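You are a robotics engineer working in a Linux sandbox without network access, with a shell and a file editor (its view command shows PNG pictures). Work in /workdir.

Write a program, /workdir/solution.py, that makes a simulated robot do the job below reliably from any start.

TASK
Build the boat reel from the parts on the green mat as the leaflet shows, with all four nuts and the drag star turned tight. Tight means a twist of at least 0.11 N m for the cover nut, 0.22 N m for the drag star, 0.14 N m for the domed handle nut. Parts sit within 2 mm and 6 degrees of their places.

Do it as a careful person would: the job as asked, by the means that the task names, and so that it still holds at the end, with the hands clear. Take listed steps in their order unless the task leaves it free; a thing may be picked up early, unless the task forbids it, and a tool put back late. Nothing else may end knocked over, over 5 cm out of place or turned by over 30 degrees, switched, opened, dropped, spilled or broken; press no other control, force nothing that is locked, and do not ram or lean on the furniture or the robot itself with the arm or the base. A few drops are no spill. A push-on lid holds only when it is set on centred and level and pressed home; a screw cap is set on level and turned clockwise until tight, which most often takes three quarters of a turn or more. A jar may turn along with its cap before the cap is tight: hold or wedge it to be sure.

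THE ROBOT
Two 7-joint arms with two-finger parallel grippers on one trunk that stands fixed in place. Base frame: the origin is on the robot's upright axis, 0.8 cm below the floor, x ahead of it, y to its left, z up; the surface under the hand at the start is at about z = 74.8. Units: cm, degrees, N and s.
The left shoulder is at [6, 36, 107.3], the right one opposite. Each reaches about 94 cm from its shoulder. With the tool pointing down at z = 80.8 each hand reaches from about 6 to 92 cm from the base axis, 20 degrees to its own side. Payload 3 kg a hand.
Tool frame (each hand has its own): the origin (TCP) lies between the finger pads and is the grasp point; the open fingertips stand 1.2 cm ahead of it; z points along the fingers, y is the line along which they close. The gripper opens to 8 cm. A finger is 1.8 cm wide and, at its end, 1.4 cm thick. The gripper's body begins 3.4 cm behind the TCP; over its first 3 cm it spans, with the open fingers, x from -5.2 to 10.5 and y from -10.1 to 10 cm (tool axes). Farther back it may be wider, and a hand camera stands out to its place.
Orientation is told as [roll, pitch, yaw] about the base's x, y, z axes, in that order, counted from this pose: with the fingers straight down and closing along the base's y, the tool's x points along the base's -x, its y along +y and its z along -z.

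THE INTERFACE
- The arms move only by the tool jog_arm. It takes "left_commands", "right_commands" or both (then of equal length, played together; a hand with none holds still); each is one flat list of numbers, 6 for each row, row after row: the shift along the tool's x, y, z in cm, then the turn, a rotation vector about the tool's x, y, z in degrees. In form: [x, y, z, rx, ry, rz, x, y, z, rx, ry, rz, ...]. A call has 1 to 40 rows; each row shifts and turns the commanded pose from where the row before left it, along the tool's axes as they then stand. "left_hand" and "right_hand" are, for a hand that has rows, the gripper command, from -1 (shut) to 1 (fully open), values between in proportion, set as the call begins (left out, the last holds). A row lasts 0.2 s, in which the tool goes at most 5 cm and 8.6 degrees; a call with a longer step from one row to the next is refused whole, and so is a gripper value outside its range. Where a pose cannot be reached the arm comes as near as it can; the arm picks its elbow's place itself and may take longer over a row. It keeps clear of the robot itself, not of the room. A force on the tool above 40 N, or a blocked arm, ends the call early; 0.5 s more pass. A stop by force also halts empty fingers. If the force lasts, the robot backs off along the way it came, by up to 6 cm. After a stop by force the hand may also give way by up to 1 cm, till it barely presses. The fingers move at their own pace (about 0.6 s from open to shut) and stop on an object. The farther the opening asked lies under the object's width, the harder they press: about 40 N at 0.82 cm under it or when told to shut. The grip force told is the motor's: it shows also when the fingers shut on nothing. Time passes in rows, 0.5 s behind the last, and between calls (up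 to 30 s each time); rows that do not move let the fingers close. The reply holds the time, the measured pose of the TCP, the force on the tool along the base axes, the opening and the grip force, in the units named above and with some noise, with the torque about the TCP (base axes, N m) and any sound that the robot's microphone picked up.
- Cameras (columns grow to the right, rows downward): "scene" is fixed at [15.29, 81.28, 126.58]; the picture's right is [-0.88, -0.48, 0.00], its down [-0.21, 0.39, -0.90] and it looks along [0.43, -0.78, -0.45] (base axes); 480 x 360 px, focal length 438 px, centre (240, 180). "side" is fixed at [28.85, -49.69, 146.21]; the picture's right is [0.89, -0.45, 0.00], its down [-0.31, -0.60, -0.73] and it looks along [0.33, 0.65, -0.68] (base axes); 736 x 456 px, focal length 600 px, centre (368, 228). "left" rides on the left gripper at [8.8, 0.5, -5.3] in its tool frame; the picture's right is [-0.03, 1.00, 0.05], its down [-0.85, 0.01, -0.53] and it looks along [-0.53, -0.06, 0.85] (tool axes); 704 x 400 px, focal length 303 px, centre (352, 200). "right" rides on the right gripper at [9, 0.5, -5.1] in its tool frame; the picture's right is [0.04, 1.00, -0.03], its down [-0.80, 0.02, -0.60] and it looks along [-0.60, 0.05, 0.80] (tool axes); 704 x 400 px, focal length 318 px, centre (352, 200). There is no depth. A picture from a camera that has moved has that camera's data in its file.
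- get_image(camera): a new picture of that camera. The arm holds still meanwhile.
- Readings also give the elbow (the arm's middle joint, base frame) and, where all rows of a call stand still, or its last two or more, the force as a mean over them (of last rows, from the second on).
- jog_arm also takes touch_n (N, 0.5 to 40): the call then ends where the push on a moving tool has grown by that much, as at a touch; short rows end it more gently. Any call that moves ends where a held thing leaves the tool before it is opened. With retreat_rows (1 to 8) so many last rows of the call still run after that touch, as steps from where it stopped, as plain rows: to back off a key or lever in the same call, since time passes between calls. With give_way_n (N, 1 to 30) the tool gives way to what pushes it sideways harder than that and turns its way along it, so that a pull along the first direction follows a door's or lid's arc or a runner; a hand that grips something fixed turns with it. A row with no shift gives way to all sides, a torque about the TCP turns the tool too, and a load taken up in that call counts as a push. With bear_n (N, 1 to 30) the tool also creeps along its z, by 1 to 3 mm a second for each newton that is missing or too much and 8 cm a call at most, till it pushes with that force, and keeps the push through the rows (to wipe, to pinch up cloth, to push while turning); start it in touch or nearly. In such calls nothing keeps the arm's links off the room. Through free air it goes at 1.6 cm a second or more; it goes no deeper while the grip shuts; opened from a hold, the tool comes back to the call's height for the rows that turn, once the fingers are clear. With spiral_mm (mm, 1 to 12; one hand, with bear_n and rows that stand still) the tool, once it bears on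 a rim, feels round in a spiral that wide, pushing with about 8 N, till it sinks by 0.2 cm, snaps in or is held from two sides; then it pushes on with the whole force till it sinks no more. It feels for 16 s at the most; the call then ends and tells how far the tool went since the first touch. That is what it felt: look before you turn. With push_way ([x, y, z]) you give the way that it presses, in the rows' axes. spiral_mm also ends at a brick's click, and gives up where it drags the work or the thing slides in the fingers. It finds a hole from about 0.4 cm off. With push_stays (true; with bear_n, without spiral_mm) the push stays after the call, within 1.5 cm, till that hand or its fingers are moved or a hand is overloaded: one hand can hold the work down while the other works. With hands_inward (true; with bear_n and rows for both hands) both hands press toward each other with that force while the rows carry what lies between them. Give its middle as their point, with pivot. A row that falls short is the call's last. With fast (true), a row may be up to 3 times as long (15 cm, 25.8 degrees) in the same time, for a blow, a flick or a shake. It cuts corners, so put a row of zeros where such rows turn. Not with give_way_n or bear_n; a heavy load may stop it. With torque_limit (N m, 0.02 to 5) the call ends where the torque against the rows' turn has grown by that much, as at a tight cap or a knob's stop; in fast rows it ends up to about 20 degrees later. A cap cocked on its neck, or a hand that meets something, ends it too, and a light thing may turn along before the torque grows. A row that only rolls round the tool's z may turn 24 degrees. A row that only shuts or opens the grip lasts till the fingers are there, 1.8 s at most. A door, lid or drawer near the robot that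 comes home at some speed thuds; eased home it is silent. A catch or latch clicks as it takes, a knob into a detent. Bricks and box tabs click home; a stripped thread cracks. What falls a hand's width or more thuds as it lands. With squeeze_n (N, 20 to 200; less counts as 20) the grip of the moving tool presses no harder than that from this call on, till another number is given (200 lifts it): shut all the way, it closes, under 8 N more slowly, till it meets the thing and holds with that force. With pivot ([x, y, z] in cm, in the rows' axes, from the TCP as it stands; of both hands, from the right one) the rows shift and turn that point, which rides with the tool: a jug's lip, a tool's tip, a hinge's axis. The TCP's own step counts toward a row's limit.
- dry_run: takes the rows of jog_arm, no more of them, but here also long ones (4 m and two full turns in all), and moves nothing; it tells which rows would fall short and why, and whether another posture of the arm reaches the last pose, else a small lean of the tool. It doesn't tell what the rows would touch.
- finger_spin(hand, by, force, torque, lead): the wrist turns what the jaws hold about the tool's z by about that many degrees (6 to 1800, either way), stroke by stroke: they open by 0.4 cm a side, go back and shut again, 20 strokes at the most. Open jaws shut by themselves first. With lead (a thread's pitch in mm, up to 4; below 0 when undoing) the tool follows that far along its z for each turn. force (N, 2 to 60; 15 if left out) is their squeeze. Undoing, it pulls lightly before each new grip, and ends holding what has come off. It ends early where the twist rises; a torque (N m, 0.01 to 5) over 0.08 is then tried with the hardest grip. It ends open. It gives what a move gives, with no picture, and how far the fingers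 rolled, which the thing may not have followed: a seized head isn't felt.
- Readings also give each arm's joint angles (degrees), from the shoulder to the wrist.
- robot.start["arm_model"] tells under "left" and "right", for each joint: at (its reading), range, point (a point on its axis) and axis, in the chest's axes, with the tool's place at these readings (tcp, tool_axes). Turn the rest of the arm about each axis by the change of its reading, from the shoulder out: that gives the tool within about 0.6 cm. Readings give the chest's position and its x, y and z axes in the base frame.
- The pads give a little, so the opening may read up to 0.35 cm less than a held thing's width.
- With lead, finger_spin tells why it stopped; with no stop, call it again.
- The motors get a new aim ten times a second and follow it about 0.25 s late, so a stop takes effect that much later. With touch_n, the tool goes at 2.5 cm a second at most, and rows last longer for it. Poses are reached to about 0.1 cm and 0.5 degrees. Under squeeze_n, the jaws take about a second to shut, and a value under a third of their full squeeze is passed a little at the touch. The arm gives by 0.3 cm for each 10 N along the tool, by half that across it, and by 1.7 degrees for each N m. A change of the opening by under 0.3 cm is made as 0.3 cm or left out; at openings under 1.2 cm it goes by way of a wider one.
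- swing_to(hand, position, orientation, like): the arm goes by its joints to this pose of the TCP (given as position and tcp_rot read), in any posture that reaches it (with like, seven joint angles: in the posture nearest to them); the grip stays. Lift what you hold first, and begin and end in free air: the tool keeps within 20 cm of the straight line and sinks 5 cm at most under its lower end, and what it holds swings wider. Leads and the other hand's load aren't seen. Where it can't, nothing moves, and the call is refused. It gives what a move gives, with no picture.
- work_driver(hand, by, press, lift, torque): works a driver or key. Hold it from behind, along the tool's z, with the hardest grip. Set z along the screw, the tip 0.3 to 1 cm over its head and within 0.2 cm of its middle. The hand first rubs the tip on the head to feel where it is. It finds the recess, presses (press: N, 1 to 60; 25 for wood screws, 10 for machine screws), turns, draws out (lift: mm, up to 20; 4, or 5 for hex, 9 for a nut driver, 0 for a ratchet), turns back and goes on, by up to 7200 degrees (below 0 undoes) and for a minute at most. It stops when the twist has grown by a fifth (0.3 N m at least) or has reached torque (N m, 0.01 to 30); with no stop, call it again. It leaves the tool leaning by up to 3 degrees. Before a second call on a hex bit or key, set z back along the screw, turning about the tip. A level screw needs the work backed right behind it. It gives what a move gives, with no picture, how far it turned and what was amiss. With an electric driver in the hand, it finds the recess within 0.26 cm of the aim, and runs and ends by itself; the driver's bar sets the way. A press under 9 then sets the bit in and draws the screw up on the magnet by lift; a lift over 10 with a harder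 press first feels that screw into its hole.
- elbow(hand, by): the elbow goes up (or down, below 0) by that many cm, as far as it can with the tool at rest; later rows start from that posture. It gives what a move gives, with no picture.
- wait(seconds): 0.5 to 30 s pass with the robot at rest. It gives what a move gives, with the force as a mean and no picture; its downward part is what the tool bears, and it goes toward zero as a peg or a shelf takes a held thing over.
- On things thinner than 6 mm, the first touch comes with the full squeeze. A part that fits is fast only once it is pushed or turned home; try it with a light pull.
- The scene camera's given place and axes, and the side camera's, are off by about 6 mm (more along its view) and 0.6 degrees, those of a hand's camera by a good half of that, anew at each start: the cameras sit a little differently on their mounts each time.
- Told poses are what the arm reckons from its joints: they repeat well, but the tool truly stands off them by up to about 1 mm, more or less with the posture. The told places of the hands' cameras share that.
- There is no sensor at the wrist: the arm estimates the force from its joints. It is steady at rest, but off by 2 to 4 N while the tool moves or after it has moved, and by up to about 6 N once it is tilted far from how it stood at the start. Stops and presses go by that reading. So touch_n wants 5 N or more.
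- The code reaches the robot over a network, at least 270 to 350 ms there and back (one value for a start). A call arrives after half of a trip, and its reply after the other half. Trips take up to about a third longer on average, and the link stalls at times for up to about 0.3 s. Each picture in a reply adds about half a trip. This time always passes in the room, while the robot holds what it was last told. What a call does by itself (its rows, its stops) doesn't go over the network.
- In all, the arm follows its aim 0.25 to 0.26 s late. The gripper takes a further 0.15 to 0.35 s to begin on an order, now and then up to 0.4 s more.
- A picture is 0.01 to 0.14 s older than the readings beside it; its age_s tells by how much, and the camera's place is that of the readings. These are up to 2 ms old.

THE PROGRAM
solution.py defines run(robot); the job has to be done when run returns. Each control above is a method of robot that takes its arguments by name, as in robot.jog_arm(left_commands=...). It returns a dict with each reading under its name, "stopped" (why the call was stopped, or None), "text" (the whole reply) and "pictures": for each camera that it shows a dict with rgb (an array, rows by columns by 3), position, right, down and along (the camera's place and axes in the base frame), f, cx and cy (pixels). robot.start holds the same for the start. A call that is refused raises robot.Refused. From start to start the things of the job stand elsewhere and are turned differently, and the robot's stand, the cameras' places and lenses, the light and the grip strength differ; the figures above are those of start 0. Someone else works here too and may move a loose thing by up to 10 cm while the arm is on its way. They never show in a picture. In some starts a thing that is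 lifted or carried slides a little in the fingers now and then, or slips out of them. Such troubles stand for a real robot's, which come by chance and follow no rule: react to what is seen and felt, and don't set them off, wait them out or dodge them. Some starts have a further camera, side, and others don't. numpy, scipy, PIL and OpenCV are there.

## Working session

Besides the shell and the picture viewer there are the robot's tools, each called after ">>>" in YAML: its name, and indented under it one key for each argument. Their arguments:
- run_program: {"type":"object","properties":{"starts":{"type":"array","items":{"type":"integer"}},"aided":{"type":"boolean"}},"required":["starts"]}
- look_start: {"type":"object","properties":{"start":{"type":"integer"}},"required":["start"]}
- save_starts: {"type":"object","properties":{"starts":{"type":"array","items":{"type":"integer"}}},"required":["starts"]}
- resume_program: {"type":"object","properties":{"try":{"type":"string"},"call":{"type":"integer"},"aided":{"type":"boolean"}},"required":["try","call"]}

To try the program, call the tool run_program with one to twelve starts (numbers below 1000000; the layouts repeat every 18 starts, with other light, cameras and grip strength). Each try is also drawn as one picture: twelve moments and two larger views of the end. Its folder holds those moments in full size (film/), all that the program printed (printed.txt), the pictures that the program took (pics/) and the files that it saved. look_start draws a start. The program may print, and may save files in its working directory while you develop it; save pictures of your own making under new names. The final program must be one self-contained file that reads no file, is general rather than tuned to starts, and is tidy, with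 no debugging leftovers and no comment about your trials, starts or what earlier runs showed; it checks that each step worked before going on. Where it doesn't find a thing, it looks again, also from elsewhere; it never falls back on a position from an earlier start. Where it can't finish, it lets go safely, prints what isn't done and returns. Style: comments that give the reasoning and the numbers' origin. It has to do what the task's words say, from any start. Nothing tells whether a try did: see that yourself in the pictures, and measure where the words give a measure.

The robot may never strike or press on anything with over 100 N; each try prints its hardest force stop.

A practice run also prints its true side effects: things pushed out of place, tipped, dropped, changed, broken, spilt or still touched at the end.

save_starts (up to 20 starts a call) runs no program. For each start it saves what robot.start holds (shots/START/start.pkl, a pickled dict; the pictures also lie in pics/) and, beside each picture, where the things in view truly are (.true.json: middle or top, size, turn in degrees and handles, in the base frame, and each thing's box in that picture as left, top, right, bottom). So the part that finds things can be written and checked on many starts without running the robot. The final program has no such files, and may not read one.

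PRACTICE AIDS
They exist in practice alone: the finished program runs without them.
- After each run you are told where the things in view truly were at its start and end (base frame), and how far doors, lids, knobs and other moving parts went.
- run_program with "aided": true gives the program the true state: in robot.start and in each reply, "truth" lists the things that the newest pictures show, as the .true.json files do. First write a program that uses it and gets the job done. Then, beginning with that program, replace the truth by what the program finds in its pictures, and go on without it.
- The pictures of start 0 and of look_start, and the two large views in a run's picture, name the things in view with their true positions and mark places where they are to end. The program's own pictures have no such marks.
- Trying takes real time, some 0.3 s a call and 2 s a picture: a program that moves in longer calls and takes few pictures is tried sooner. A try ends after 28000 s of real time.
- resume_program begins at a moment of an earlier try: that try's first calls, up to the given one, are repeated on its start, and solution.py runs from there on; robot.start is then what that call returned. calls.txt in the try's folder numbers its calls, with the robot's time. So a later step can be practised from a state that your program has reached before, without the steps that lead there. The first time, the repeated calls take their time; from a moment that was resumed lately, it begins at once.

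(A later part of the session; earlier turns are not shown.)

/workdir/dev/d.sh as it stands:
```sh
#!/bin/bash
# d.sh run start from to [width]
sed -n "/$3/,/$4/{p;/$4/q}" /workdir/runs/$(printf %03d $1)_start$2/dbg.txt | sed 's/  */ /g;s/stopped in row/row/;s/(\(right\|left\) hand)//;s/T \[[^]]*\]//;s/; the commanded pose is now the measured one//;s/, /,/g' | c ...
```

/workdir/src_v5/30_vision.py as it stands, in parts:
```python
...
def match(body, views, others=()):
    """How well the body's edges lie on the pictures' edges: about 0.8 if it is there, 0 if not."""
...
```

>>> run_program:
  starts: [124,125,126,127,128,129,130,131,132,133,134,135]
  aided: true

```text
start 124: the program ran to its end; ended at 3415 s after 1162 calls; force stops 0; side effects: none; picture: runs/039_start124/film.png
truly, at the start (base frame, cm): red sealed bearing middle [52.3, -5.1, 75.3], turned 72.0 degrees; boat reel spool middle [61.1, -15.6, 78.5], turned -98.0 degrees; gear bridge middle [52.5, 25.8, 78.3], turned 89.0 degrees; pinion gear middle [45.8, 6.3, 75.6], turned -21.0 degrees; dark ratchet wheel middle [61.1, -24.4, 76.9], turned -77.0 degrees; brass drive gear middle [54.5, 12.7, 75.3], turned -20.0 degrees; carbon drag disc middle [53.7, -23.3, 76.8], turned -90.0 degrees; pressure plate middle [77.3, 0.6, 75.3], turned -13.0 degrees; gear cover middle [76.0, 25.9, 76.6], turned -21.0 degrees; white spacer sleeve middle [44.0, -23.1, 75.6], turned -2.0 degrees; twin grip handle middle [44.4, -10.7, 76.3], turned -136.0 degrees; cover nut middle [58.0, -5.7, 75.4], turned 17.0 degrees; cover nut middle [68.4, 20.5, 75.4], turned -165.0 degrees; cover nut middle [41.6, -17.7, 75.4], turned -38.0 degrees; drag star middle [51.2, 5.3, 75.3], turned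 93.0 degrees; domed handle nut middle [51.0, -1.7, 75.5], turned 58.0 degrees
truly, at the end (base frame, cm): red sealed bearing middle [65.4, 2.8, 77.6], turned -70.0 degrees; boat reel spool middle [65.5, 2.8, 80.7], turned -15.0 degrees; gear bridge middle [65.4, 2.8, 85.6], turned -99.0 degrees; pinion gear middle [65.4, 2.8, 83.3], turned 167.0 degrees; dark ratchet wheel middle [62.9, 3.2, 82.7], turned 40.0 degrees; brass drive gear middle [63.0, 3.2, 83.4], turned 73.0 degrees; carbon drag disc middle [62.9, 3.2, 84.0], turned 43.0 degrees; pressure plate middle [62.9, 3.2, 84.5], turned -58.0 degrees; gear cover middle [65.4, 2.8, 84.3], turned -99.0 degrees; white spacer sleeve middle [62.9, 3.2, 85.7], turned 170.0 degrees; twin grip handle middle [63.0, 3.2, 89.1], turned -100.0 degrees; cover nut middle [64.3, 6.7, 85.6], turned 69.0 degrees; cover nut middle [69.4, 2.1, 85.6], turned 0.0 degrees; cover nut middle [63.1, -0.5, 85.6], turned 180.0 degrees; drag star middle [63.1, 3.3, 87.0], turned 29.0 degrees; domed handle nut middle [62.9, 3.2, 89.0], turned 28.0 degrees
== bearing 80 h11 r11 [-9.4 -8.1  0.4] t0 ok 127
== pinion 208 h18 r5 [-0.7 17.2  0.7] t0 ok 246
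== drive gear 259 h20 r2 [-9.9  1.6  0.4] t180 ok 308
== drag disc 323 h19 r4 [ -4.2 -12.1  -0. ] t0 ok 358
== pressure plate 371 h12 r10 [-4.6  9.7  0.4] t0 ok 407
== cover nut 453 h17 r14 [ 3.5 17.8  0.5] t180 ok 581
== cover nut 679 h16 r12 [-15.2  -9.7   0.5] t0 ok 765
== spacer sleeve 778 h17 r30 [-17.1 -31.    0.8] t180 ok 817
== drag star 830 h9 r13 [-19.1   4.8   0.5] t179 ok 931
== handle 945 h20 r11 [-6.2 -6.8  0.8] t85 ok 1082
== handle nut 1095 h12 r15 [-15.4   4.2   0.6] t0 ok 1161
The reel is built.

start 125: the program ran to its end; ended at 955 s after 289 calls; force stops 0; side effects: boat spool on the floor; picture: runs/039_start125/film.png
truly, at the start (base frame, cm): red sealed bearing middle [50.8, -21.3, 74.0], turned 75.0 degrees; boat reel spool middle [51.7, -4.0, 77.0], turned 41.0 degrees; gear bridge middle [52.3, 18.2, 77.1], turned -68.0 degrees; pinion gear middle [67.9, -12.6, 74.2], turned 70.0 degrees; dark ratchet wheel middle [77.8, -28.4, 75.6], turned -84.0 degrees; brass drive gear middle [55.9, 6.5, 74.0], turned -121.0 degrees; carbon drag disc middle [70.2, -29.0, 75.6], turned 87.0 degrees; pressure plate middle [67.8, 10.3, 74.0], turned -140.0 degrees; gear cover middle [69.4, 18.6, 75.4], turned 57.0 degrees; white spacer sleeve middle [79.5, -12.8, 74.3], turned -90.0 degrees; twin grip handle middle [52.3, -29.0, 75.0], turned -163.0 degrees; cover nut middle [50.8, -13.4, 74.1], turned 174.0 degrees; cover nut middle [45.3, 2.9, 74.1], turned 19.0 degrees; cover nut middle [76.7, 12.2, 74.1], turned 118.0 degrees; drag star middle [58.8, -14.0, 74.0], turned -83.0 degrees; domed handle nut middle [60.2, -20.4, 74.2], turned 35.0 degrees
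truly, at the end (base frame, cm): red sealed bearing middle [67.5, -1.9, 76.3], turned -52.0 degrees; boat reel spool middle [15.5, -78.7, 3.0], turned 107.0 degrees; gear bridge middle [52.3, 18.2, 77.1], turned -68.0 degrees; pinion gear middle [67.9, -12.6, 74.2], turned 70.0 degrees; dark ratchet wheel middle [77.8, -28.4, 75.6], turned -84.0 degrees; brass drive gear middle [55.9, 6.5, 74.0], turned -121.0 degrees; carbon drag disc middle [70.2, -29.0, 75.6], turned 87.0 degrees; pressure plate middle [67.8, 10.3, 74.0], turned -140.0 degrees; gear cover middle [69.4, 18.6, 75.4], turned 57.0 degrees; white spacer sleeve middle [79.5, -12.8, 74.3], turned -90.0 degrees; twin grip handle middle [52.3, -29.0, 75.0], turned -163.0 degrees; cover nut middle [50.8, -13.4, 74.1], turned 174.0 degrees; cover nut middle [45.3, 2.9, 74.1], turned 19.0 degrees; cover nut middle [76.7, 12.2, 74.1], turned 118.0 degrees; drag star middle [58.8, -14.0, 74.0], turned -83.0 degrees; domed handle nut middle [60.2, -20.4, 74.2], turned 35.0 degrees
== bearing 64 h14 r10 [-5.5 -8.7  0.4] t0 ok 106
Stopped: it was not found. Not done: spool, bridge, ratchet wheel, pinion, drive gear, drag disc, pressure plate, gear cover, cover nut, cover nut, cover nut, spacer sleeve, drag star, handle, handle nut
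== NOT RECOVERED spool 135 h20 r17 [-51.7 -80.2 -72.4] t18

start 126: the program ran to its end; ended at 1555 s after 505 calls; force stops 0; side effects: boat pinion on the floor; picture: runs/039_start126/film.png
truly, at the start (base frame, cm): red sealed bearing middle [80.1, 13.3, 75.3], turned 154.0 degrees; boat reel spool middle [66.8, 32.7, 78.5], turned -80.0 degrees; gear bridge middle [41.9, 32.4, 78.5], turned 74.0 degrees; pinion gear middle [47.6, 15.3, 75.6], turned 95.0 degrees; dark ratchet wheel middle [77.2, -10.2, 77.0], turned -80.0 degrees; brass drive gear middle [46.5, 20.3, 75.3], turned 69.0 degrees; carbon drag disc middle [69.3, -11.6, 76.9], turned -80.0 degrees; pressure plate middle [58.5, -4.1, 75.3], turned -13.0 degrees; gear cover middle [63.9, 43.8, 76.7], turned -6.0 degrees; white spacer sleeve middle [76.7, 19.1, 75.7], turned -49.0 degrees; twin grip handle middle [57.0, 28.3, 76.3], turned 164.0 degrees; cover nut middle [46.9, -5.4, 75.4], turned -128.0 degrees; cover nut middle [55.2, 2.7, 75.4], turned 72.0 degrees; cover nut middle [53.8, 20.4, 75.4], turned 71.0 degrees; drag star middle [46.3, 8.8, 75.3], turned 173.0 degrees; domed handle nut middle [52.2, -14.0, 75.6], turned -11.0 degrees
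truly, at the end (base frame, cm): 
== bearing 67 h15 r0 [-1.1 -0.1  3.2] t0 ok 112
== spool 125 h20 r7 [ 6.4 14.7  3.5] t90 ok 189
== bridge 202 h21 r7 [-9.3 12.   4.6] t12 ok 233
Stopped: it was not found. Not done: pinion, drive gear, drag disc, pressure plate, gear cover, cover nut, cover nut, cover nut, spacer sleeve, drag star, handle, handle nut
== NOT RECOVERED pinion 269 h20 r14 [-16.7   3.6   0.7] t90

start 127: the program ran to its end; ended at 2645 s after 864 calls; force stops 0; side effects: boat press was dropped, not set down; picture: runs/039_start127/film.png
truly, at the start (base frame, cm): red sealed bearing middle [78.5, 18.9, 75.3], turned 116.0 degrees; boat reel spool middle [80.5, -5.8, 78.5], turned -59.0 degrees; gear bridge middle [50.1, 27.3, 78.4], turned -68.0 degrees; pinion gear middle [52.4, 8.1, 75.5], turned -88.0 degrees; dark ratchet wheel middle [86.2, -12.6, 76.9], turned -59.0 degrees; brass drive gear middle [46.7, 7.0, 75.3], turned -118.0 degrees; carbon drag disc middle [79.6, -16.6, 76.8], turned -59.0 degrees; pressure plate middle [64.9, -21.1, 75.3], turned 151.0 degrees; gear cover middle [67.3, 37.6, 76.6], turned 83.0 degrees; white spacer sleeve middle [80.3, 10.6, 75.6], turned -106.0 degrees; twin grip handle middle [67.4, 21.8, 76.3], turned 52.0 degrees; cover nut middle [65.1, -13.2, 75.4], turned 112.0 degrees; cover nut middle [59.2, -1.5, 75.4], turned 28.0 degrees; cover nut middle [66.7, -5.0, 75.4], turned 174.0 degrees; drag star middle [55.0, 3.0, 75.3], turned -78.0 degrees; domed handle nut middle [72.8, 1.3, 75.5], turned -76.0 degrees
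truly, at the end (base frame, cm): red sealed bearing middle [70.3, 8.3, 77.6], turned 144.0 degrees; boat reel spool middle [70.2, 8.3, 80.8], turned -126.0 degrees; gear bridge middle [70.2, 8.3, 85.7], turned -79.0 degrees; pinion gear middle [70.3, 8.3, 83.4], turned -166.0 degrees; dark ratchet wheel middle [67.8, 7.8, 82.9], turned -4.0 degrees; brass drive gear middle [67.8, 7.8, 83.5], turned -26.0 degrees; carbon drag disc middle [67.8, 7.8, 84.1], turned -27.0 degrees; pressure plate middle [67.7, -5.2, 76.1], turned -120.0 degrees; gear cover middle [70.2, 8.3, 84.5], turned -80.0 degrees; white spacer sleeve middle [57.0, 15.8, 75.6], turned -172.0 degrees; twin grip handle middle [67.4, 21.8, 76.3], turned 52.0 degrees; cover nut middle [74.3, 9.0, 85.7], turned 79.0 degrees; cover nut middle [66.0, 4.5, 76.2], turned 118.0 degrees; cover nut middle [66.6, -5.3, 75.4], turned 175.0 degrees; drag star middle [55.0, 3.0, 75.3], turned -78.0 degrees; domed handle nut middle [61.2, -8.7, 75.5], turned -11.0 degrees
== bearing 101 h11 r9 [9.1 7.7 0.4] t0 ok 144
== bridge 180 h12 r22 [-17.2  23.8   3.7] t0 ok 231
== ratchet wheel 246 h15 r9 [  4.4 -15.1   1.4] t180 ok 326
== pinion 340 h18 r3 [-7.6 24.9  0.8] t90 ok 405
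== drive gear 418 h18 r4 [-8.2  0.6  0.4] t0 ok 487
== pressure plate 552 h20 r8 [ -5.1 -13.3   1.3] t44 ok 569
== gear cover 582 h24 r24 [ 2.1 26.4  1.8] t0 ok 636
== cover nut 649 h6 r16 [ -7.2 -15.9   0.5] t0 ok 716
Stopped: it cannot be set on its foot. Not done: cover nut, cover nut, spacer sleeve, drag star, handle, handle nut
== NOT RECOVERED cover nut 738 h17 r6 [-5.  -3.1  1.4] t90

start 128: the program ran to its end; ended at 854 s after 290 calls; force stops 0; side effects: none; picture: runs/039_start128/film.png
truly, at the start (base frame, cm): red sealed bearing middle [44.6, -9.0, 74.2], turned -155.0 degrees; boat reel spool middle [70.7, -9.1, 77.5], turned -90.0 degrees; gear bridge middle [42.8, 28.5, 77.3], turned -26.0 degrees; pinion gear middle [52.8, 24.5, 74.5], turned 57.0 degrees; dark ratchet wheel middle [72.2, -18.1, 75.9], turned 87.0 degrees; brass drive gear middle [52.2, 15.1, 74.2], turned -148.0 degrees; carbon drag disc middle [64.3, -18.0, 75.8], turned 101.0 degrees; pressure plate middle [51.0, 14.7, 75.1], turned 112.0 degrees; gear cover middle [66.2, 25.3, 75.6], turned 173.0 degrees; white spacer sleeve middle [75.0, -26.9, 74.6], turned -176.0 degrees; twin grip handle middle [50.4, 6.8, 75.2], turned -158.0 degrees; cover nut middle [41.7, 16.8, 74.3], turned 2.0 degrees; cover nut middle [48.8, 1.4, 74.3], turned -70.0 degrees; cover nut middle [76.5, 7.1, 74.3], turned 97.0 degrees; drag star middle [50.7, -11.1, 74.2], turned 65.0 degrees; domed handle nut middle [49.0, -18.4, 74.4], turned -74.0 degrees
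truly, at the end (base frame, cm): red sealed bearing middle [63.3, 37.2, 74.8], turned -113.0 degrees; boat reel spool middle [70.7, -9.1, 77.5], turned -90.0 degrees; gear bridge middle [42.8, 28.5, 77.3], turned -26.0 degrees; pinion gear middle [52.8, 24.5, 74.5], turned 57.0 degrees; dark ratchet wheel middle [72.2, -18.1, 75.9], turned 87.0 degrees; brass drive gear middle [52.2, 15.1, 74.2], turned -148.0 degrees; carbon drag disc middle [64.3, -18.0, 75.8], turned 101.0 degrees; pressure plate middle [46.3, 19.2, 74.2], turned 97.0 degrees; gear cover middle [66.2, 25.3, 75.6], turned 173.0 degrees; white spacer sleeve middle [75.0, -26.9, 74.6], turned -176.0 degrees; twin grip handle middle [50.3, 6.6, 75.2], turned -167.0 degrees; cover nut middle [41.7, 16.8, 74.3], turned 2.0 degrees; cover nut middle [48.8, 1.4, 74.3], turned -70.0 degrees; cover nut middle [76.5, 7.1, 74.3], turned 97.0 degrees; drag star middle [50.7, -11.1, 74.2], turned 65.0 degrees; domed handle nut middle [49.0, -18.4, 74.4], turned -74.0 degrees
Stopped: it was not found. Not done: bearing, spool, bridge, ratchet wheel, pinion, drive gear, drag disc, pressure plate, gear cover, cover nut, cover nut, cover nut, spacer sleeve, drag star, handle, handle nut
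== NOT RECOVERED bearing 81 h15 r0 [1.8 2.8 2.9] t0

start 129: the program ran to its end; ended at 1011 s after 276 calls; force stops 0; side effects: boat spool on the floor; picture: runs/039_start129/film.png
truly, at the start (base frame, cm): red sealed bearing middle [58.9, 17.6, 73.6], turned 10.0 degrees; boat reel spool middle [54.8, 5.2, 76.6], turned 123.0 degrees; gear bridge middle [46.4, 19.9, 76.7], turned 51.0 degrees; pinion gear middle [59.4, 12.5, 73.8], turned -115.0 degrees; dark ratchet wheel middle [67.7, -29.1, 75.2], turned -88.0 degrees; brass drive gear middle [41.4, -19.2, 73.6], turned -164.0 degrees; carbon drag disc middle [59.9, -29.3, 75.1], turned -88.0 degrees; pressure plate middle [67.7, 7.3, 73.5], turned -116.0 degrees; gear cover middle [68.6, 17.0, 74.9], turned -106.0 degrees; white spacer sleeve middle [52.4, -9.7, 73.9], turned -73.0 degrees; twin grip handle middle [45.4, -6.3, 74.5], turned -113.0 degrees; cover nut middle [47.5, -16.5, 73.7], turned -67.0 degrees; cover nut middle [51.5, -24.8, 73.7], turned -65.0 degrees; cover nut middle [51.5, -3.1, 73.7], turned 62.0 degrees; drag star middle [70.4, -10.2, 73.6], turned -68.0 degrees; domed handle nut middle [46.7, -26.4, 73.8], turned 10.0 degrees
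truly, at the end (base frame, cm): red sealed bearing middle [61.9, -1.6, 75.9], turned -5.0 degrees; boat reel spool middle [48.5, 27.6, 2.6], turned 83.0 degrees; gear bridge middle [46.4, 19.9, 76.7], turned 51.0 degrees; pinion gear middle [59.4, 12.5, 73.8], turned -115.0 degrees; dark ratchet wheel middle [67.7, -29.1, 75.2], turned -88.0 degrees; brass drive gear middle [41.4, -19.2, 73.6], turned -164.0 degrees; carbon drag disc middle [59.9, -29.3, 75.1], turned -88.0 degrees; pressure plate middle [67.7, 7.3, 73.5], turned -116.0 degrees; gear cover middle [68.6, 17.0, 74.9], turned -106.0 degrees; white spacer sleeve middle [52.4, -9.7, 73.9], turned -73.0 degrees; twin grip handle middle [45.4, -6.3, 74.5], turned -113.0 degrees; cover nut middle [47.5, -16.5, 73.7], turned -67.0 degrees; cover nut middle [51.5, -24.8, 73.7], turned -65.0 degrees; cover nut middle [51.5, -3.1, 73.7], turned 62.0 degrees; drag star middle [70.4, -10.2, 73.6], turned -68.0 degrees; domed handle nut middle [46.7, -26.4, 73.8], turned 10.0 degrees
Stopped: it was not found. Not done: spool, bridge, ratchet wheel, pinion, drive gear, drag disc, pressure plate, gear cover, cover nut, cover nut, cover nut, spacer sleeve, drag star, handle, handle nut
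== NOT RECOVERED spool 105 h19 r2 [-16.6  28.3 -72.1] t90

start 130: the program ran to its end; ended at 2996 s after 935 calls; force stops 0; side effects: none; picture: runs/039_start130/film.png
truly, at the start (base frame, cm): red sealed bearing middle [75.6, 18.2, 73.6], turned -35.0 degrees; boat reel spool middle [74.3, 7.8, 76.8], turned -77.0 degrees; gear bridge middle [39.7, 40.1, 76.6], turned 67.0 degrees; pinion gear middle [53.2, 6.9, 73.9], turned -139.0 degrees; dark ratchet wheel middle [77.5, -0.4, 75.2], turned -79.0 degrees; brass drive gear middle [44.8, 25.2, 73.6], turned -78.0 degrees; carbon drag disc middle [70.3, -2.0, 75.1], turned 113.0 degrees; pressure plate middle [44.2, 17.1, 73.6], turned -40.0 degrees; gear cover middle [56.1, 40.5, 74.9], turned 93.0 degrees; white spacer sleeve middle [52.2, 24.9, 73.9], turned 104.0 degrees; twin grip handle middle [47.1, 3.4, 74.6], turned 2.0 degrees; cover nut middle [60.9, 7.4, 73.7], turned 147.0 degrees; cover nut middle [73.5, 24.9, 73.7], turned -91.0 degrees; cover nut middle [59.4, 29.0, 73.7], turned -78.0 degrees; drag star middle [52.2, 14.2, 73.6], turned -93.0 degrees; domed handle nut middle [55.5, -4.7, 73.8], turned 80.0 degrees
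truly, at the end (base frame, cm): red sealed bearing middle [61.4, 20.8, 75.9], turned 8.0 degrees; boat reel spool middle [61.4, 20.8, 79.0], turned -159.0 degrees; gear bridge middle [61.4, 20.8, 83.9], turned -79.0 degrees; pinion gear middle [61.4, 20.8, 81.6], turned -66.0 degrees; dark ratchet wheel middle [58.9, 20.3, 81.1], turned -99.0 degrees; brass drive gear middle [58.9, 20.3, 81.7], turned 117.0 degrees; carbon drag disc middle [58.9, 20.3, 82.3], turned -128.0 degrees; pressure plate middle [58.9, 20.3, 82.8], turned -115.0 degrees; gear cover middle [61.4, 20.8, 82.6], turned -79.0 degrees; white spacer sleeve middle [52.2, 24.9, 73.9], turned 104.0 degrees; twin grip handle middle [47.1, 3.4, 74.6], turned 2.0 degrees; cover nut middle [65.4, 21.6, 83.9], turned 166.0 degrees; cover nut middle [59.0, 24.1, 83.9], turned 74.0 degrees; cover nut middle [83.9, 16.7, 73.9], turned 180.0 degrees; drag star middle [52.2, 14.2, 73.6], turned -93.0 degrees; domed handle nut middle [55.5, -4.7, 73.8], turned 80.0 degrees
== bearing 82 h16 r9 [14.3 -6.5  0.5] t0 ok 126
== spool 139 h14 r10 [  5.8 -16.8   4.8] t18 ok 178
== bridge 191 h12 r21 [-14.1  21.1   3.6] t0 ok 221
== ratchet wheel 235 h16 r19 [  9.1 -20.3   1.4] t0 ok 280
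== pressure plate 381 h16 r8 [-8.8 -0.   0.4] t0 ok 422
== gear cover 435 h12 r17 [-1.4 19.8  1.8] t0 ok 485
== cover nut 498 h14 r10 [ -1.8 -11.1   0.6] t0 ok 570
== cover nut 591 h18 r7 [22.4 -9.   0.8] t90 ok 703
Stopped: it cannot be set on its foot. Not done: cover nut, spacer sleeve, drag star, handle, handle nut

start 131: the program ran to its end; ended at 3006 s after 999 calls; force stops 0; side effects: boat nut0 on the floor; picture: runs/039_start131/film.png
truly, at the start (base frame, cm): red sealed bearing middle [38.5, 11.7, 75.3], turned 36.0 degrees; boat reel spool middle [70.2, -6.1, 78.5], turned -88.0 degrees; gear bridge middle [37.1, 31.5, 78.4], turned -46.0 degrees; pinion gear middle [44.3, -19.3, 75.5], turned -47.0 degrees; dark ratchet wheel middle [71.9, -14.8, 76.9], turned -109.0 degrees; brass drive gear middle [37.9, -9.0, 75.3], turned 18.0 degrees; carbon drag disc middle [64.2, -15.0, 76.8], turned 101.0 degrees; pressure plate middle [48.3, -15.0, 75.2], turned 110.0 degrees; gear cover middle [55.2, 27.7, 76.6], turned -52.0 degrees; white spacer sleeve middle [46.7, 30.0, 75.6], turned -92.0 degrees; twin grip handle middle [51.0, 1.3, 76.2], turned -50.0 degrees; cover nut middle [35.8, 3.9, 75.4], turned 105.0 degrees; cover nut middle [76.0, -21.0, 75.4], turned 50.0 degrees; cover nut middle [65.8, 16.1, 75.4], turned 92.0 degrees; drag star middle [39.9, 2.7, 75.3], turned -161.0 degrees; domed handle nut middle [46.2, -6.0, 75.5], turned -40.0 degrees
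truly, at the end (base frame, cm): red sealed bearing middle [57.5, 10.7, 77.6], turned -56.0 degrees; boat reel spool middle [57.5, 10.7, 80.8], turned 14.0 degrees; gear bridge middle [57.4, 10.7, 85.7], turned -86.0 degrees; pinion gear middle [57.5, 10.7, 83.4], turned 29.0 degrees; dark ratchet wheel middle [54.9, 10.5, 82.8], turned 79.0 degrees; brass drive gear middle [54.9, 10.5, 83.5], turned 87.0 degrees; carbon drag disc middle [54.9, 10.5, 84.1], turned 133.0 degrees; pressure plate middle [54.9, 10.5, 84.6], turned 31.0 degrees; gear cover middle [57.5, 10.7, 84.5], turned -86.0 degrees; white spacer sleeve middle [46.7, 30.0, 75.6], turned -92.0 degrees; twin grip handle middle [51.0, 1.3, 76.2], turned -50.0 degrees; cover nut middle [20.8, -9.2, 1.6], turned 13.0 degrees; cover nut middle [76.0, -21.0, 75.4], turned 50.0 degrees; cover nut middle [61.6, 10.9, 85.7], turned 83.0 degrees; drag star middle [39.9, 2.7, 75.3], turned -161.0 degrees; domed handle nut middle [54.5, -10.4, 75.5], turned 45.0 degrees
== bearing 98 h11 r16 [-17.    3.1   0.5] t0 ok 170
== spool 183 h20 r6 [ 4.7 -8.3  3.6] t0 ok 223
== bridge 236 h19 r21 [-20.1  23.4   3.7] t0 ok 268
== ratchet wheel 282 h19 r10 [  5.3 -11.9   0.2] t180 ok 427
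== pinion 440 h18 r10 [ -7.1 -19.4   0.7] t180 ok 478
== cover nut 580 h13 r13 [-9.1 11.1  0.6] t0 ok 649
Stopped: it was not found. Not done: cover nut, cover nut, spacer sleeve, drag star, handle, handle nut
== NOT RECOVERED cover nut 671 h16 r19 [-37.1 -17.7 -76.2] t90

start 132: the program ran to its end; ended at 1039 s after 403 calls; force stops 2, the hardest at 69 N; side effects: none; picture: runs/039_start132/film.png
truly, at the start (base frame, cm): red sealed bearing middle [49.2, -18.8, 74.9], turned 112.0 degrees; boat reel spool middle [76.9, -29.0, 78.1], turned -120.0 degrees; gear bridge middle [60.9, 11.8, 78.0], turned -157.0 degrees; pinion gear middle [63.5, 0.1, 75.1], turned 121.0 degrees; dark ratchet wheel middle [73.5, -37.4, 76.5], turned -114.0 degrees; brass drive gear middle [56.2, -26.0, 74.9], turned 93.0 degrees; carbon drag disc middle [66.8, -33.3, 76.4], turned -134.0 degrees; pressure plate middle [55.6, -27.9, 75.6], turned -66.0 degrees; gear cover middle [86.0, 5.4, 76.2], turned 22.0 degrees; white spacer sleeve middle [47.8, -34.3, 75.2], turned -78.0 degrees; twin grip handle middle [59.8, -11.7, 75.8], turned -32.0 degrees; cover nut middle [68.4, -17.2, 75.0], turned 84.0 degrees; cover nut middle [81.8, -2.9, 75.0], turned -33.0 degrees; cover nut middle [62.4, -8.3, 75.0], turned -36.0 degrees; drag star middle [54.0, -2.4, 74.9], turned 107.0 degrees; domed handle nut middle [52.4, -33.4, 75.1], turned 170.0 degrees
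truly, at the end (base frame, cm): red sealed bearing middle [72.8, -9.4, 77.2], turned -30.0 degrees; boat reel spool middle [72.8, -9.4, 80.4], turned -19.0 degrees; gear bridge middle [55.9, -15.3, 78.3], turned -60.0 degrees; pinion gear middle [56.2, -15.0, 75.9], turned -125.0 degrees; dark ratchet wheel middle [53.8, -16.4, 75.2], turned 46.0 degrees; brass drive gear middle [53.8, -16.5, 75.9], turned 82.0 degrees; carbon drag disc middle [66.8, -33.4, 76.4], turned -134.0 degrees; pressure plate middle [58.9, -37.5, 74.8], turned -45.0 degrees; gear cover middle [86.0, 5.4, 76.2], turned 22.0 degrees; white spacer sleeve middle [47.8, -34.3, 75.2], turned -78.0 degrees; twin grip handle middle [59.9, -11.5, 75.8], turned -32.0 degrees; cover nut middle [61.8, -20.4, 75.0], turned -178.0 degrees; cover nut middle [67.8, 3.6, 75.0], turned -90.0 degrees; cover nut middle [62.5, -8.5, 75.0], turned -36.0 degrees; drag star middle [54.0, -2.4, 74.9], turned 107.0 degrees; domed handle nut middle [52.4, -33.4, 75.1], turned 170.0 degrees
== bearing 111 h14 r19 [-18.6 -12.4   0.5] t0 ok 153
== pinion 236 h18 r11 [ 1.  17.5  0.7] t90 ok 308
Stopped: the hand met something on the way down to the mat. Not done: drive gear, drag disc, pressure plate, gear cover, cover nut, cover nut, cover nut, spacer sleeve, drag star, handle, handle nut

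start 133: the program ran to its end; ended at 3584 s after 1243 calls; force stops 1, the hardest at 40 N; side effects: none; picture: runs/039_start133/film.png
truly, at the start (base frame, cm): red sealed bearing middle [54.7, 1.4, 73.6], turned -90.0 degrees; boat reel spool middle [67.7, -14.0, 76.8], turned -68.0 degrees; gear bridge middle [50.9, 24.0, 76.7], turned -26.0 degrees; pinion gear middle [47.2, 13.2, 73.9], turned -175.0 degrees; dark ratchet wheel middle [72.3, -21.8, 75.3], turned -55.0 degrees; brass drive gear middle [51.4, 9.9, 73.6], turned 165.0 degrees; carbon drag disc middle [65.0, -24.5, 75.2], turned 103.0 degrees; pressure plate middle [74.8, 10.7, 73.6], turned -147.0 degrees; gear cover middle [70.8, 30.7, 75.0], turned -141.0 degrees; white spacer sleeve middle [75.8, 14.9, 74.0], turned -165.0 degrees; twin grip handle middle [45.9, -21.3, 74.6], turned 102.0 degrees; cover nut middle [46.8, -1.9, 73.7], turned -47.0 degrees; cover nut middle [43.5, -6.0, 73.7], turned 112.0 degrees; cover nut middle [63.2, 16.9, 73.7], turned -119.0 degrees; drag star middle [56.6, 14.0, 73.6], turned -117.0 degrees; domed handle nut middle [78.9, -0.3, 73.9], turned 8.0 degrees
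truly, at the end (base frame, cm): red sealed bearing middle [65.3, 2.2, 75.9], turned 12.0 degrees; boat reel spool middle [65.3, 2.2, 79.1], turned 148.0 degrees; gear bridge middle [65.3, 2.3, 84.1], turned -97.0 degrees; pinion gear middle [65.3, 2.2, 81.7], turned -45.0 degrees; dark ratchet wheel middle [62.8, 2.5, 81.2], turned 8.0 degrees; brass drive gear middle [62.8, 2.6, 81.9], turned -118.0 degrees; carbon drag disc middle [62.8, 2.6, 82.4], turned -125.0 degrees; pressure plate middle [62.8, 2.5, 83.0], turned -54.0 degrees; gear cover middle [65.3, 2.2, 82.8], turned -97.0 degrees; white spacer sleeve middle [62.8, 2.6, 84.2], turned -91.0 degrees; twin grip handle middle [62.8, 2.5, 87.7], turned 83.0 degrees; cover nut middle [69.4, 1.7, 84.1], turned 96.0 degrees; cover nut middle [63.1, -1.3, 84.1], turned 79.0 degrees; cover nut middle [64.0, 6.1, 84.1], turned -112.0 degrees; drag star middle [62.7, 2.3, 85.6], turned -113.0 degrees; domed handle nut middle [62.8, 2.5, 87.6], turned 79.0 degrees
== bearing 98 h11 r10 [-7.4 -0.2  0.4] t180 ok 174
== spool 187 h15 r11 [ 2.1 -9.8  3.6] t18 ok 224
== bridge 237 h10 r21 [-15.3  18.7   3.6] t0 ok 269
== ratchet wheel 283 h15 r20 [ 10.8 -26.4   1.4] t180 ok 368
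== pinion 381 h18 r15 [-16.6  11.7   0.7] t180 ok 420
== drag disc 457 h13 r18 [  1.5 -20.3   1.3] t0 ok 493
== pressure plate 507 h12 r4 [2.4 4.4 8.6] t0 ok 546
== cover nut 583 h13 r14 [-15.9 -12.6   0.6] t180 ok 709
== cover nut 729 h5 r14 [-4.2 15.6  0.6] t0 ok 814
== spacer sleeve 903 h20 r6 [ 1.5 17.8  0.9] t0 ok 945
== handle 1021 h20 r5 [ -8.3 -10.6   1.5] t0 ok 1070
== handle nut 1083 h13 r10 [-8.2 -0.2  0.6] t180 ok 1242
The reel is built.

start 134: the program ran to its end; ended at 356 s after 126 calls; force stops 0; side effects: none; picture: runs/039_start134/film.png
truly, at the start (base frame, cm): red sealed bearing middle [48.4, 3.9, 74.0], turned -7.0 degrees; boat reel spool middle [81.7, -11.6, 77.3], turned -76.0 degrees; gear bridge middle [55.4, 33.9, 77.1], turned -67.0 degrees; pinion gear middle [58.8, -16.2, 74.2], turned 133.0 degrees; dark ratchet wheel middle [85.1, -20.1, 75.7], turned 86.0 degrees; brass drive gear middle [51.9, -13.6, 74.0], turned -133.0 degrees; carbon drag disc middle [77.6, -22.0, 75.6], turned -86.0 degrees; pressure plate middle [50.8, 15.4, 74.0], turned 155.0 degrees; gear cover middle [73.0, 25.6, 75.4], turned -129.0 degrees; white spacer sleeve middle [63.6, -8.3, 74.3], turned -74.0 degrees; twin grip handle middle [54.2, -3.6, 75.0], turned -54.0 degrees; cover nut middle [85.5, 2.4, 74.1], turned 131.0 degrees; cover nut middle [59.5, -22.9, 74.1], turned -3.0 degrees; cover nut middle [50.8, 18.0, 74.1], turned 108.0 degrees; drag star middle [84.3, 9.6, 74.0], turned -74.0 degrees; domed handle nut middle [55.7, 3.0, 74.2], turned 93.0 degrees
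truly, at the end (base frame, cm): 
Stopped: the hand met something on the way down to it. Not done: bearing, spool, bridge, ratchet wheel, pinion, drive gear, drag disc, pressure plate, gear cover, cover nut, cover nut, cover nut, spacer sleeve, drag star, handle, handle nut
== NOT RECOVERED bearing 65 h16 r0 [-1.6  0.3 15.1] t2

start 135: the program ran to its end; ended at 843 s after 239 calls; force stops 0; side effects: none; picture: runs/039_start135/film.png
truly, at the start (base frame, cm): red sealed bearing middle [53.7, -19.4, 73.6], turned -145.0 degrees; boat reel spool middle [67.7, -29.2, 76.7], turned -95.0 degrees; gear bridge middle [50.0, 17.7, 76.6], turned -178.0 degrees; pinion gear middle [50.7, -8.5, 73.8], turned -89.0 degrees; dark ratchet wheel middle [68.2, -37.8, 75.2], turned -109.0 degrees; brass drive gear middle [46.8, 8.7, 73.6], turned -12.0 degrees; carbon drag disc middle [60.9, -37.2, 75.1], turned 90.0 degrees; pressure plate middle [56.9, -6.7, 74.0], turned 153.0 degrees; gear cover middle [73.8, 5.5, 74.9], turned -104.0 degrees; white spacer sleeve middle [72.1, -11.6, 73.9], turned 173.0 degrees; twin grip handle middle [77.0, -15.2, 74.5], turned -75.0 degrees; cover nut middle [45.7, -23.9, 73.7], turned 177.0 degrees; cover nut middle [42.0, -10.2, 73.7], turned 112.0 degrees; cover nut middle [40.9, -13.3, 73.7], turned -52.0 degrees; drag star middle [47.8, -37.6, 73.6], turned 143.0 degrees; domed handle nut middle [45.8, -19.0, 73.8], turned 26.0 degrees
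truly, at the end (base frame, cm): red sealed bearing middle [62.1, -12.4, 75.8], turned -145.0 degrees; boat reel spool middle [62.3, -12.8, 79.0], turned 8.0 degrees; gear bridge middle [60.1, -7.3, 79.6], turned 147.0 degrees; pinion gear middle [50.7, -8.5, 73.8], turned -89.0 degrees; dark ratchet wheel middle [68.2, -37.8, 75.2], turned -109.0 degrees; brass drive gear middle [46.8, 8.7, 73.6], turned -12.0 degrees; carbon drag disc middle [60.9, -37.2, 75.1], turned 90.0 degrees; pressure plate middle [56.9, -6.7, 74.0], turned 153.0 degrees; gear cover middle [73.8, 5.5, 74.9], turned -104.0 degrees; white spacer sleeve middle [72.1, -11.6, 73.9], turned 173.0 degrees; twin grip handle middle [59.2, 4.6, 74.5], turned 100.0 degrees; cover nut middle [45.7, -23.9, 73.7], turned 177.0 degrees; cover nut middle [42.0, -10.2, 73.7], turned 112.0 degrees; cover nut middle [40.9, -13.3, 73.7], turned -52.0 degrees; drag star middle [47.8, -37.6, 73.6], turned 143.0 degrees; domed handle nut middle [45.8, -19.0, 73.8], turned 26.0 degrees
Stopped: the fingers did not close on it. Not done: bridge, ratchet wheel, pinion, drive gear, drag disc, pressure plate, gear cover, cover nut, cover nut, cover nut, spacer sleeve, drag star, handle, handle nut
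== NOT RECOVERED bridge 129 h20 r2 [-2.9  5.1  6.9] t156
```

```bash
cd /workdir/dev; ./d.sh 39 132 "CHECKPOINT 5" "CHECKPOINT 5 3[4-9]" 210 | head -60
```

```text
CHECKPOINT 5 308 1286s cpu 189s 351MB
MOVE pressure plate ('right','cost 7.9 tilt 0 rake 0.0 yaw 174 stroke 0')
 [309] r [55.37,-28.67,85.28] [-0.4,29.7,-107.6] F [2.1,0.8,2.2]  w 2.3 0.1 
 [310] r {'right_hand': 0.05} [55.37,-28.67,85.28] [-0.4,29.6,-108.1] F [2.7,0.9,2.2]  w 4.2 0.1 
 sighted 104 pressure plate 0.83 [ 55.55 -28. 75.1 ] t30 err [-0.01 0. 0.38] t31
 [312] r {'touch_n': 6} [55.38,-28.72,78.95] [-1.2,30.0,-107.6] F [3.2,0.8,3.2]  w 4.2 0.0 
 sighted 105 pressure plate -0.56 [ 55.6 -27.91 75.43] t31 err [-3.36 9.38 0.29] t0
FAILED it is not where it was seen before
 [314] r {'right_hand': 0.05} [55.38,-28.71,78.95] [-1.2,30.0,-107.6] F [3.1,0.9,3.2]  w 4.2 0.0 
 [315] r [55.34,-28.71,82.96] [-1.2,29.9,-107.6] F [2.9,1.0,0.4]  w 4.2 0.1 
CHECKPOINT 5 315 1332s cpu 197s 351MB
MOVE drive gear ('right','cost 3.3 tilt 6 rake 0.0 yaw 137 stroke 0')
 [316] r [56.18,-25.95,84.86] [-0.1,5.8,40.1] F [1.3,1.0,1.7]  w 4.2 0.2 
 [317] r {'right_hand': 0.19} [56.17,-25.95,84.87] [-0.1,5.8,40.1] F [1.3,1.0,1.7]  w 4.8 0.0 
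 sighted 106 drive gear 0.83 [ 56.24 -26.01 74.37] t0 err [ 0.04 -0.01 -0.03] t0
 [319] r {'touch_n': 6} [56.24,-26.0,78.49] [0.2,6.4,40.1] F [0.0,0.4,2.8]  w 4.8 0.1 
 sighted 107 drive gear 0.60 [ 56.19 -26.05 74.48] t0 err [-0.01 -0.05 0.08] t0
 [321] r {'touch_n': 6} [56.24,-26.1,76.06] [0.0,6.0,40.1] F [1.1,-0.5,2.2]  w 4.8 0.0 
 sighted 108 drive gear 0.47 [ 56.2 -26.04 74.44] t0 err [-0. -0.04 0.04] t0
 [323] r {'right_hand': -1.0} [56.24,-26.11,76.06] [0.0,6.0,40.1] F [0.8,-0.7,2.1]  w 3.31 26.9 
 gripped 109 drive gear 0.57 w -0.15 load [-0.01 0. 0.06] err [ 0.03 -0.11 -0.04] t0
 [325] r [56.19,-26.06,78.52] [0.0,6.0,40.0] F [1.9,-0.6,-1.9]  w 3.31 26.9 
 [326] r [70.27,-9.02,95.5] [0.0,5.9,126.0] F [0.2,-0.5,0.4]  w 3.31 27.1 
 SLID 110 drive gear -0.03 0.45 [-0.05 0. 0.44] [0. 0. 0.] old err [ 0.21 -0.01 -0.56] t1 new err [ 0.16 -0.01 -0.12] t1
 [329] r {'touch_n': 8} [70.29,-9.01,92.48] [0.0,5.9,126.0] F [-0.9,1.0,1.5]  w 3.31 26.6 
 held 111 drive gear 0.47 err [ 0.22 0.01 -0.1 ] t1
 frame [0.03 0.01 0.09] -0.09
 [331] r [70.32,-8.99,91.73] [0.0,5.9,125.9] F [-0.8,1.7,0.6]  w 3.31 27.0 
 [332] r {'touch_n': 6} [70.25,-9.03,89.65] [0.2,5.9,125.9] F [-2.2,0.0,2.3]  w 1.92 27.2 row 19 : TOUCH
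 felt drive gear 0 [-0.07 -0.07 13.34] to 10.14 w 1.92
 [333] r [70.43,-8.97,89.99] [0.2,5.8,126.0] F [-4.2,2.0,2.3]  w 1.91 26.9 
 [334] r {'touch_n': 6} [70.26,-9.05,89.81] [0.6,5.8,126.0] F [-6.7,-0.1,2.3]  w 1.79 26.9 row 5 : TOUCH
 felt drive gear 0.06 [-0.06 -0.09 13.5 ] to 10.14 w 1.79
 [335] r [70.38,-9.0,90.02] [-0.2,6.1,126.4] F [-4.9,-0.4,0.2]  w 1.81 26.6 
 [336] r {'touch_n': 6} [70.29,-8.97,89.93] [0.5,6.1,126.5] F [-7.4,-0.6,0.7]  w 1.78 27.4 row 4 : TOUCH
 felt drive gear -0.06 [-0.04 -0.01 13.62] to 10.14 w 1.78
 [337] r {'bear_n': 10,'spiral_mm': 4.0,'push_way': [-0.1062640713362332,-0.008677125366858572,0.9943000827911137]} [70.24,-9.01,89.62] [-0.2,5.8,126.0] F [-0.8,1.0,1.6]  w 0.4 27.1 the right tool went since th
 felt drive gear None [-0.07 -0.04 13.31] to 10.14 w 0.40
 [338] r [70.37,-9.06,89.88] [-0.1,5.8,126.0] F [1.0,1.4,-0.2]  w 0.4 26.8 
 [339] r {'touch_n': 6} [70.4,-9.12,89.62] [-0.1,5.8,126.0] F [0.3,1.0,0.1]  w 0.4 27.0 row 6 : TOUCH
 felt drive gear 0.15 [ 0.11 -0.12 13.31] to 10.14 w 0.40
 [340] r [70.23,-8.8,89.9] [0.1,6.0,125.9] F [-1.1,0.3,-0.2]  w 0.4 26.7 
 [341] r {'touch_n': 6} [70.25,-8.85,89.74] [0.1,6.0,125.9] F [-0.5,-0.2,-0.2]  w 0.4 27.0 row 5 : TOUCH
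 felt drive gear -0.15 [-0.1 0.11 13.43] to 10.14 w 0.40
 [342] r [70.47,-9.19,89.99] [0.1,6.0,125.9] F [0.1,1.5,-0.1]  w 0.4 27.2 
 [343] r {'touch_n': 6} [70.46,-9.18,89.58] [0.1,6.0,126.0] F [0.7,0.6,0.1]  w 0.4 27.0 row 7 : TOUCH
 felt drive gear 0.25 [ 0.18 -0.17 13.27] to 10.14 w 0.40
 [344] r [70.18,-8.72,89.9] [0.1,6.0,125.9] F [0.4,-1.4,0.1]  w 0.4 27.4 
 [345] r {'touch_n': 6} [70.2,-8.76,89.78] [0.1,6.1,125.9] F [0.8,-1.3,-0.2]  w 0.4 27.1 row 5 : TOUCH
 felt drive gear -0.25 [-0.16 0.19 13.47] to 10.14 w 0.40
 [346] r [70.29,-8.98,90.08] [-0.3,5.9,125.9] F [2.1,-0.4,0.1]  w 0.4 26.9 
 [347] r {'touch_n': 6} [70.33,-9.06,89.67] [-0.3,5.9,125.9] F [1.5,0.2,1.6]  w 0.4 27.3 row 7 : TOUCH
 felt drive gear 0 [ 0.03 -0.07 13.36] to 10.14 w 0.40
 [348] r {'bear_n': 10,'spiral_mm': 4.0,'push_way': [-0.10279253678724683,0.005208227973436688,0.9946891819770737]} [70.06,-9.42,89.56] [-1.4,5.6,126.8] F [2.2,1.2,0.0]  w 0.4 27.3 the right tool went since the
 felt drive gear None [-0.15 -0.45 13.25] to 10.14 w 0.40
 [349] r [70.26,-9.0,96.03] [0.2,6.0,125.9] F [-0.4,1.7,-2.6]  w 0.4 27.0 
 held 112 drive gear -0.09 err [ 0.78 -0.03 -4.8 ] t3
 [351] r {'touch_n': 8} [70.3,-9.04,92.46] [0.1,6.0,125.9] F [0.6,-0.3,-1.4]  w 0.4 27.0 
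 held 113 drive gear 0.06 err [ 0.76 0.04 -4.83] t3
 frame [0.02 0.02 0.01] 0.11
```

```bash
cd /workdir/dev; ./d.sh 39 127 "DROPPED pressure" "MOVE gear cover" 230 | grep -v "^ \[" ; cat > wstat.py <<'E'
import re,glob,collections
D=collections.defaultdict(list); M=collections.defaultdict(list)
for f in glob.glob('/workdir/runs/03[129]_*/dbg.txt'):
    w=None; k=None
    for l in open(f):
        m=re.search(r'\] w ([\d.]+) ([\d.]+)',l)
        if l.startswith('  gripped'): k=re.search(r'gripped \d+ ([a-z ]+) -?\d',l)[1]; w0=w; lo=hi=0
        if l.startswith('DROPPED'): k=None
        h=re.match(r'  (held|SLID) (\d+) ([a-z ]+) (-?[\d.]+) ?(-?[\d.]+)?',l)
        if h: M[h[3]].append((float(h[5] if h[1]=='SLID' else h[4]),f[14:17]+'/'+f[23:26]+'/'+h[2]))
        if m:
            w=float(m[1])
            if k:
                if re.search(r"_hand': (?!-1)",l) or w<.1: D[k].append((round(lo,2),round(hi,2),f[14:17]+'/'+f[23:26]+l.split()[0])); k=None
                else: lo=min(lo,w-w0); hi=max(hi,w-w0)
for k in D: print(k,len(D[k]),[(a,c) for a,b,c in sorted(D[k])[:4]],max(b for a,b,c in D[k]),'\n     ',sorted(M[k])[:4])
E
python3 wstat.py | tr -d "'"
```

```text
DROPPED pressure plate 552 h20 r8 [ -5.1 -13.3 1.3] t44
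FAILED it slipped out of the fingers
CHECKPOINT 7 555 2730s cpu 498s 333MB
 cand pressure plate 0.36 [65.1 11.4] t2 lo1.1; 0.27 [64.5 10.2] t3 lo0.7; 0.23 [65.5 12.3] t1 lo0.9; 0.19 [66.4 2.4] t29 lo-0.4; 0.17 [64.3 11.6] t47 lo0.4;
 placed 187 pressure plate 0.52 rise -0.21 lean 1.9 err [ 0.07 13.15 9.45] t44
 placed 188 pressure plate 0.44 rise -0.05 lean 5.2 err [ 0.01 12.95 9.52] t44
 placed 189 pressure plate 0.50 rise -0.10 lean 5.7 err [ 0.03 13.06 9.46] t44
 cand pressure plate
CHECKPOINT 8 569 2760s cpu 505s 333MB
MOVE gear cover ('left','cost 3.8 tilt 0 rake 0.0 yaw 0 stroke 0')
bearing 64 [(-0.01, 039/133[165]), (0, 031/100[87]), (0, 031/103[89]), (0, 031/104[67])] 0.03 
      [(0.46, 032/114/53), (0.5, 032/119/70), (0.52, 032/119/48), (0.55, 039/130/40)]
spool 51 [(-0.02, 032/118[142]), (-0.02, 032/123[162]), (-0.02, 039/126[124]), (-0.02, 032/116[396])] 0.12 
      [(0.1, 032/116/104), (0.45, 032/116/142), (0.56, 032/116/128), (0.63, 032/116/140)]
bridge 39 [(-0.58, 039/127[179]), (-0.02, 032/123[213]), (-0.02, 039/131[235]), (-0.02, 039/131[264])] 0 
      [(0.05, 032/123/67), (0.08, 032/123/68), (0.74, 031/101/40), (0.77, 031/100/45)]
ratchet wheel 47 [(-0.82, 039/133[313]), (-0.78, 039/127[279]), (-0.75, 032/113[294]), (-0.19, 032/123[294])] 2.51 
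      [(0.5, 032/114/128), (0.51, 032/114/127), (0.55, 031/105/58), (0.56, 031/103/54)]
pinion 50 [(-0.03, 032/114[519]), (-0.02, 031/103[183]), (-0.02, 032/112[284]), (-0.02, 032/113[397])] 0.02 
      [(-0.39, 032/114/156), (0.07, 032/121/162), (0.08, 031/107/57), (0.08, 032/115/118)]
drive gear 35 [(-2.91, 039/132[399]), (-1.01, 031/108[205]), (-0.04, 032/122[366]), (-0.02, 039/131[496])] 0 
      [(-0.09, 039/132/112), (0.06, 039/132/113), (0.07, 039/132/114), (0.07, 039/132/117)]
drag disc 29 [(-0.07, 032/113[523]), (0, 031/100[253]), (0, 031/101[205]), (0, 031/102[262])] 0.01 
      [(0.07, 032/113/153), (0.08, 032/113/154), (0.09, 032/113/155), (0.7, 032/119/181)]
pressure plate 36 [(-0.6, 032/118[392]), (0, 031/100[277]), (0, 031/101[227]), (0, 031/102[284])] 0.09 
      [(0.32, 039/130/139), (0.36, 039/130/140), (0.51, 039/124/129), (0.55, 031/104/102)]
gear cover 30 [(-0.04, 039/127[632]), (-0.04, 039/131[562]), (-0.03, 031/108[306]), (-0.01, 031/104[317])] 0 
      [(0.45, 032/118/156), (0.47, 032/118/157), (0.51, 039/127/203), (0.51, 039/127/204)]
cover nut 122 [(-0.03, 031/101[321]), (-0.03, 031/106[347]), (-0.03, 031/108[329]), (-0.03, 032/119[613])] 0.02 
      [(0.31, 032/118/221), (0.36, 039/124/159), (0.37, 032/123/253), (0.4, 032/118/210)]
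spacer sleeve 34 [(-0.03, 031/109[505]), (0, 031/100[521]), (0, 031/101[461]), (0, 031/102[516])] 0.04 
      [(0.44, 032/118/261), (0.47, 031/105/130), (0.47, 031/110/207), (0.49, 032/118/260)]
drag star 31 [(-2.02, 032/118[951]), (-1.99, 039/133[957]), (-1.75, 039/124[861]), (-0.04, 032/119[1061])] 0 
      [(0.49, 032/114/389), (0.54, 032/113/283), (0.54, 032/118/286), (0.54, 039/124/249)]
handle 34 [(0, 031/100[589]), (0, 031/101[519]), (0, 031/102[583]), (0, 031/103[544])] 0 
      [(0.04, 039/133/310), (0.16, 039/133/311), (0.35, 031/105/147), (0.42, 031/105/146)]
handle nut 40 [(-0.03, 031/101[542]), (-0.03, 031/107[560]), (0, 031/100[614]), (0, 031/103[587])] 0.02 
      [(0.47, 032/118/323), (0.49, 031/107/144), (0.49, 031/107/145), (0.49, 032/118/322)]
```

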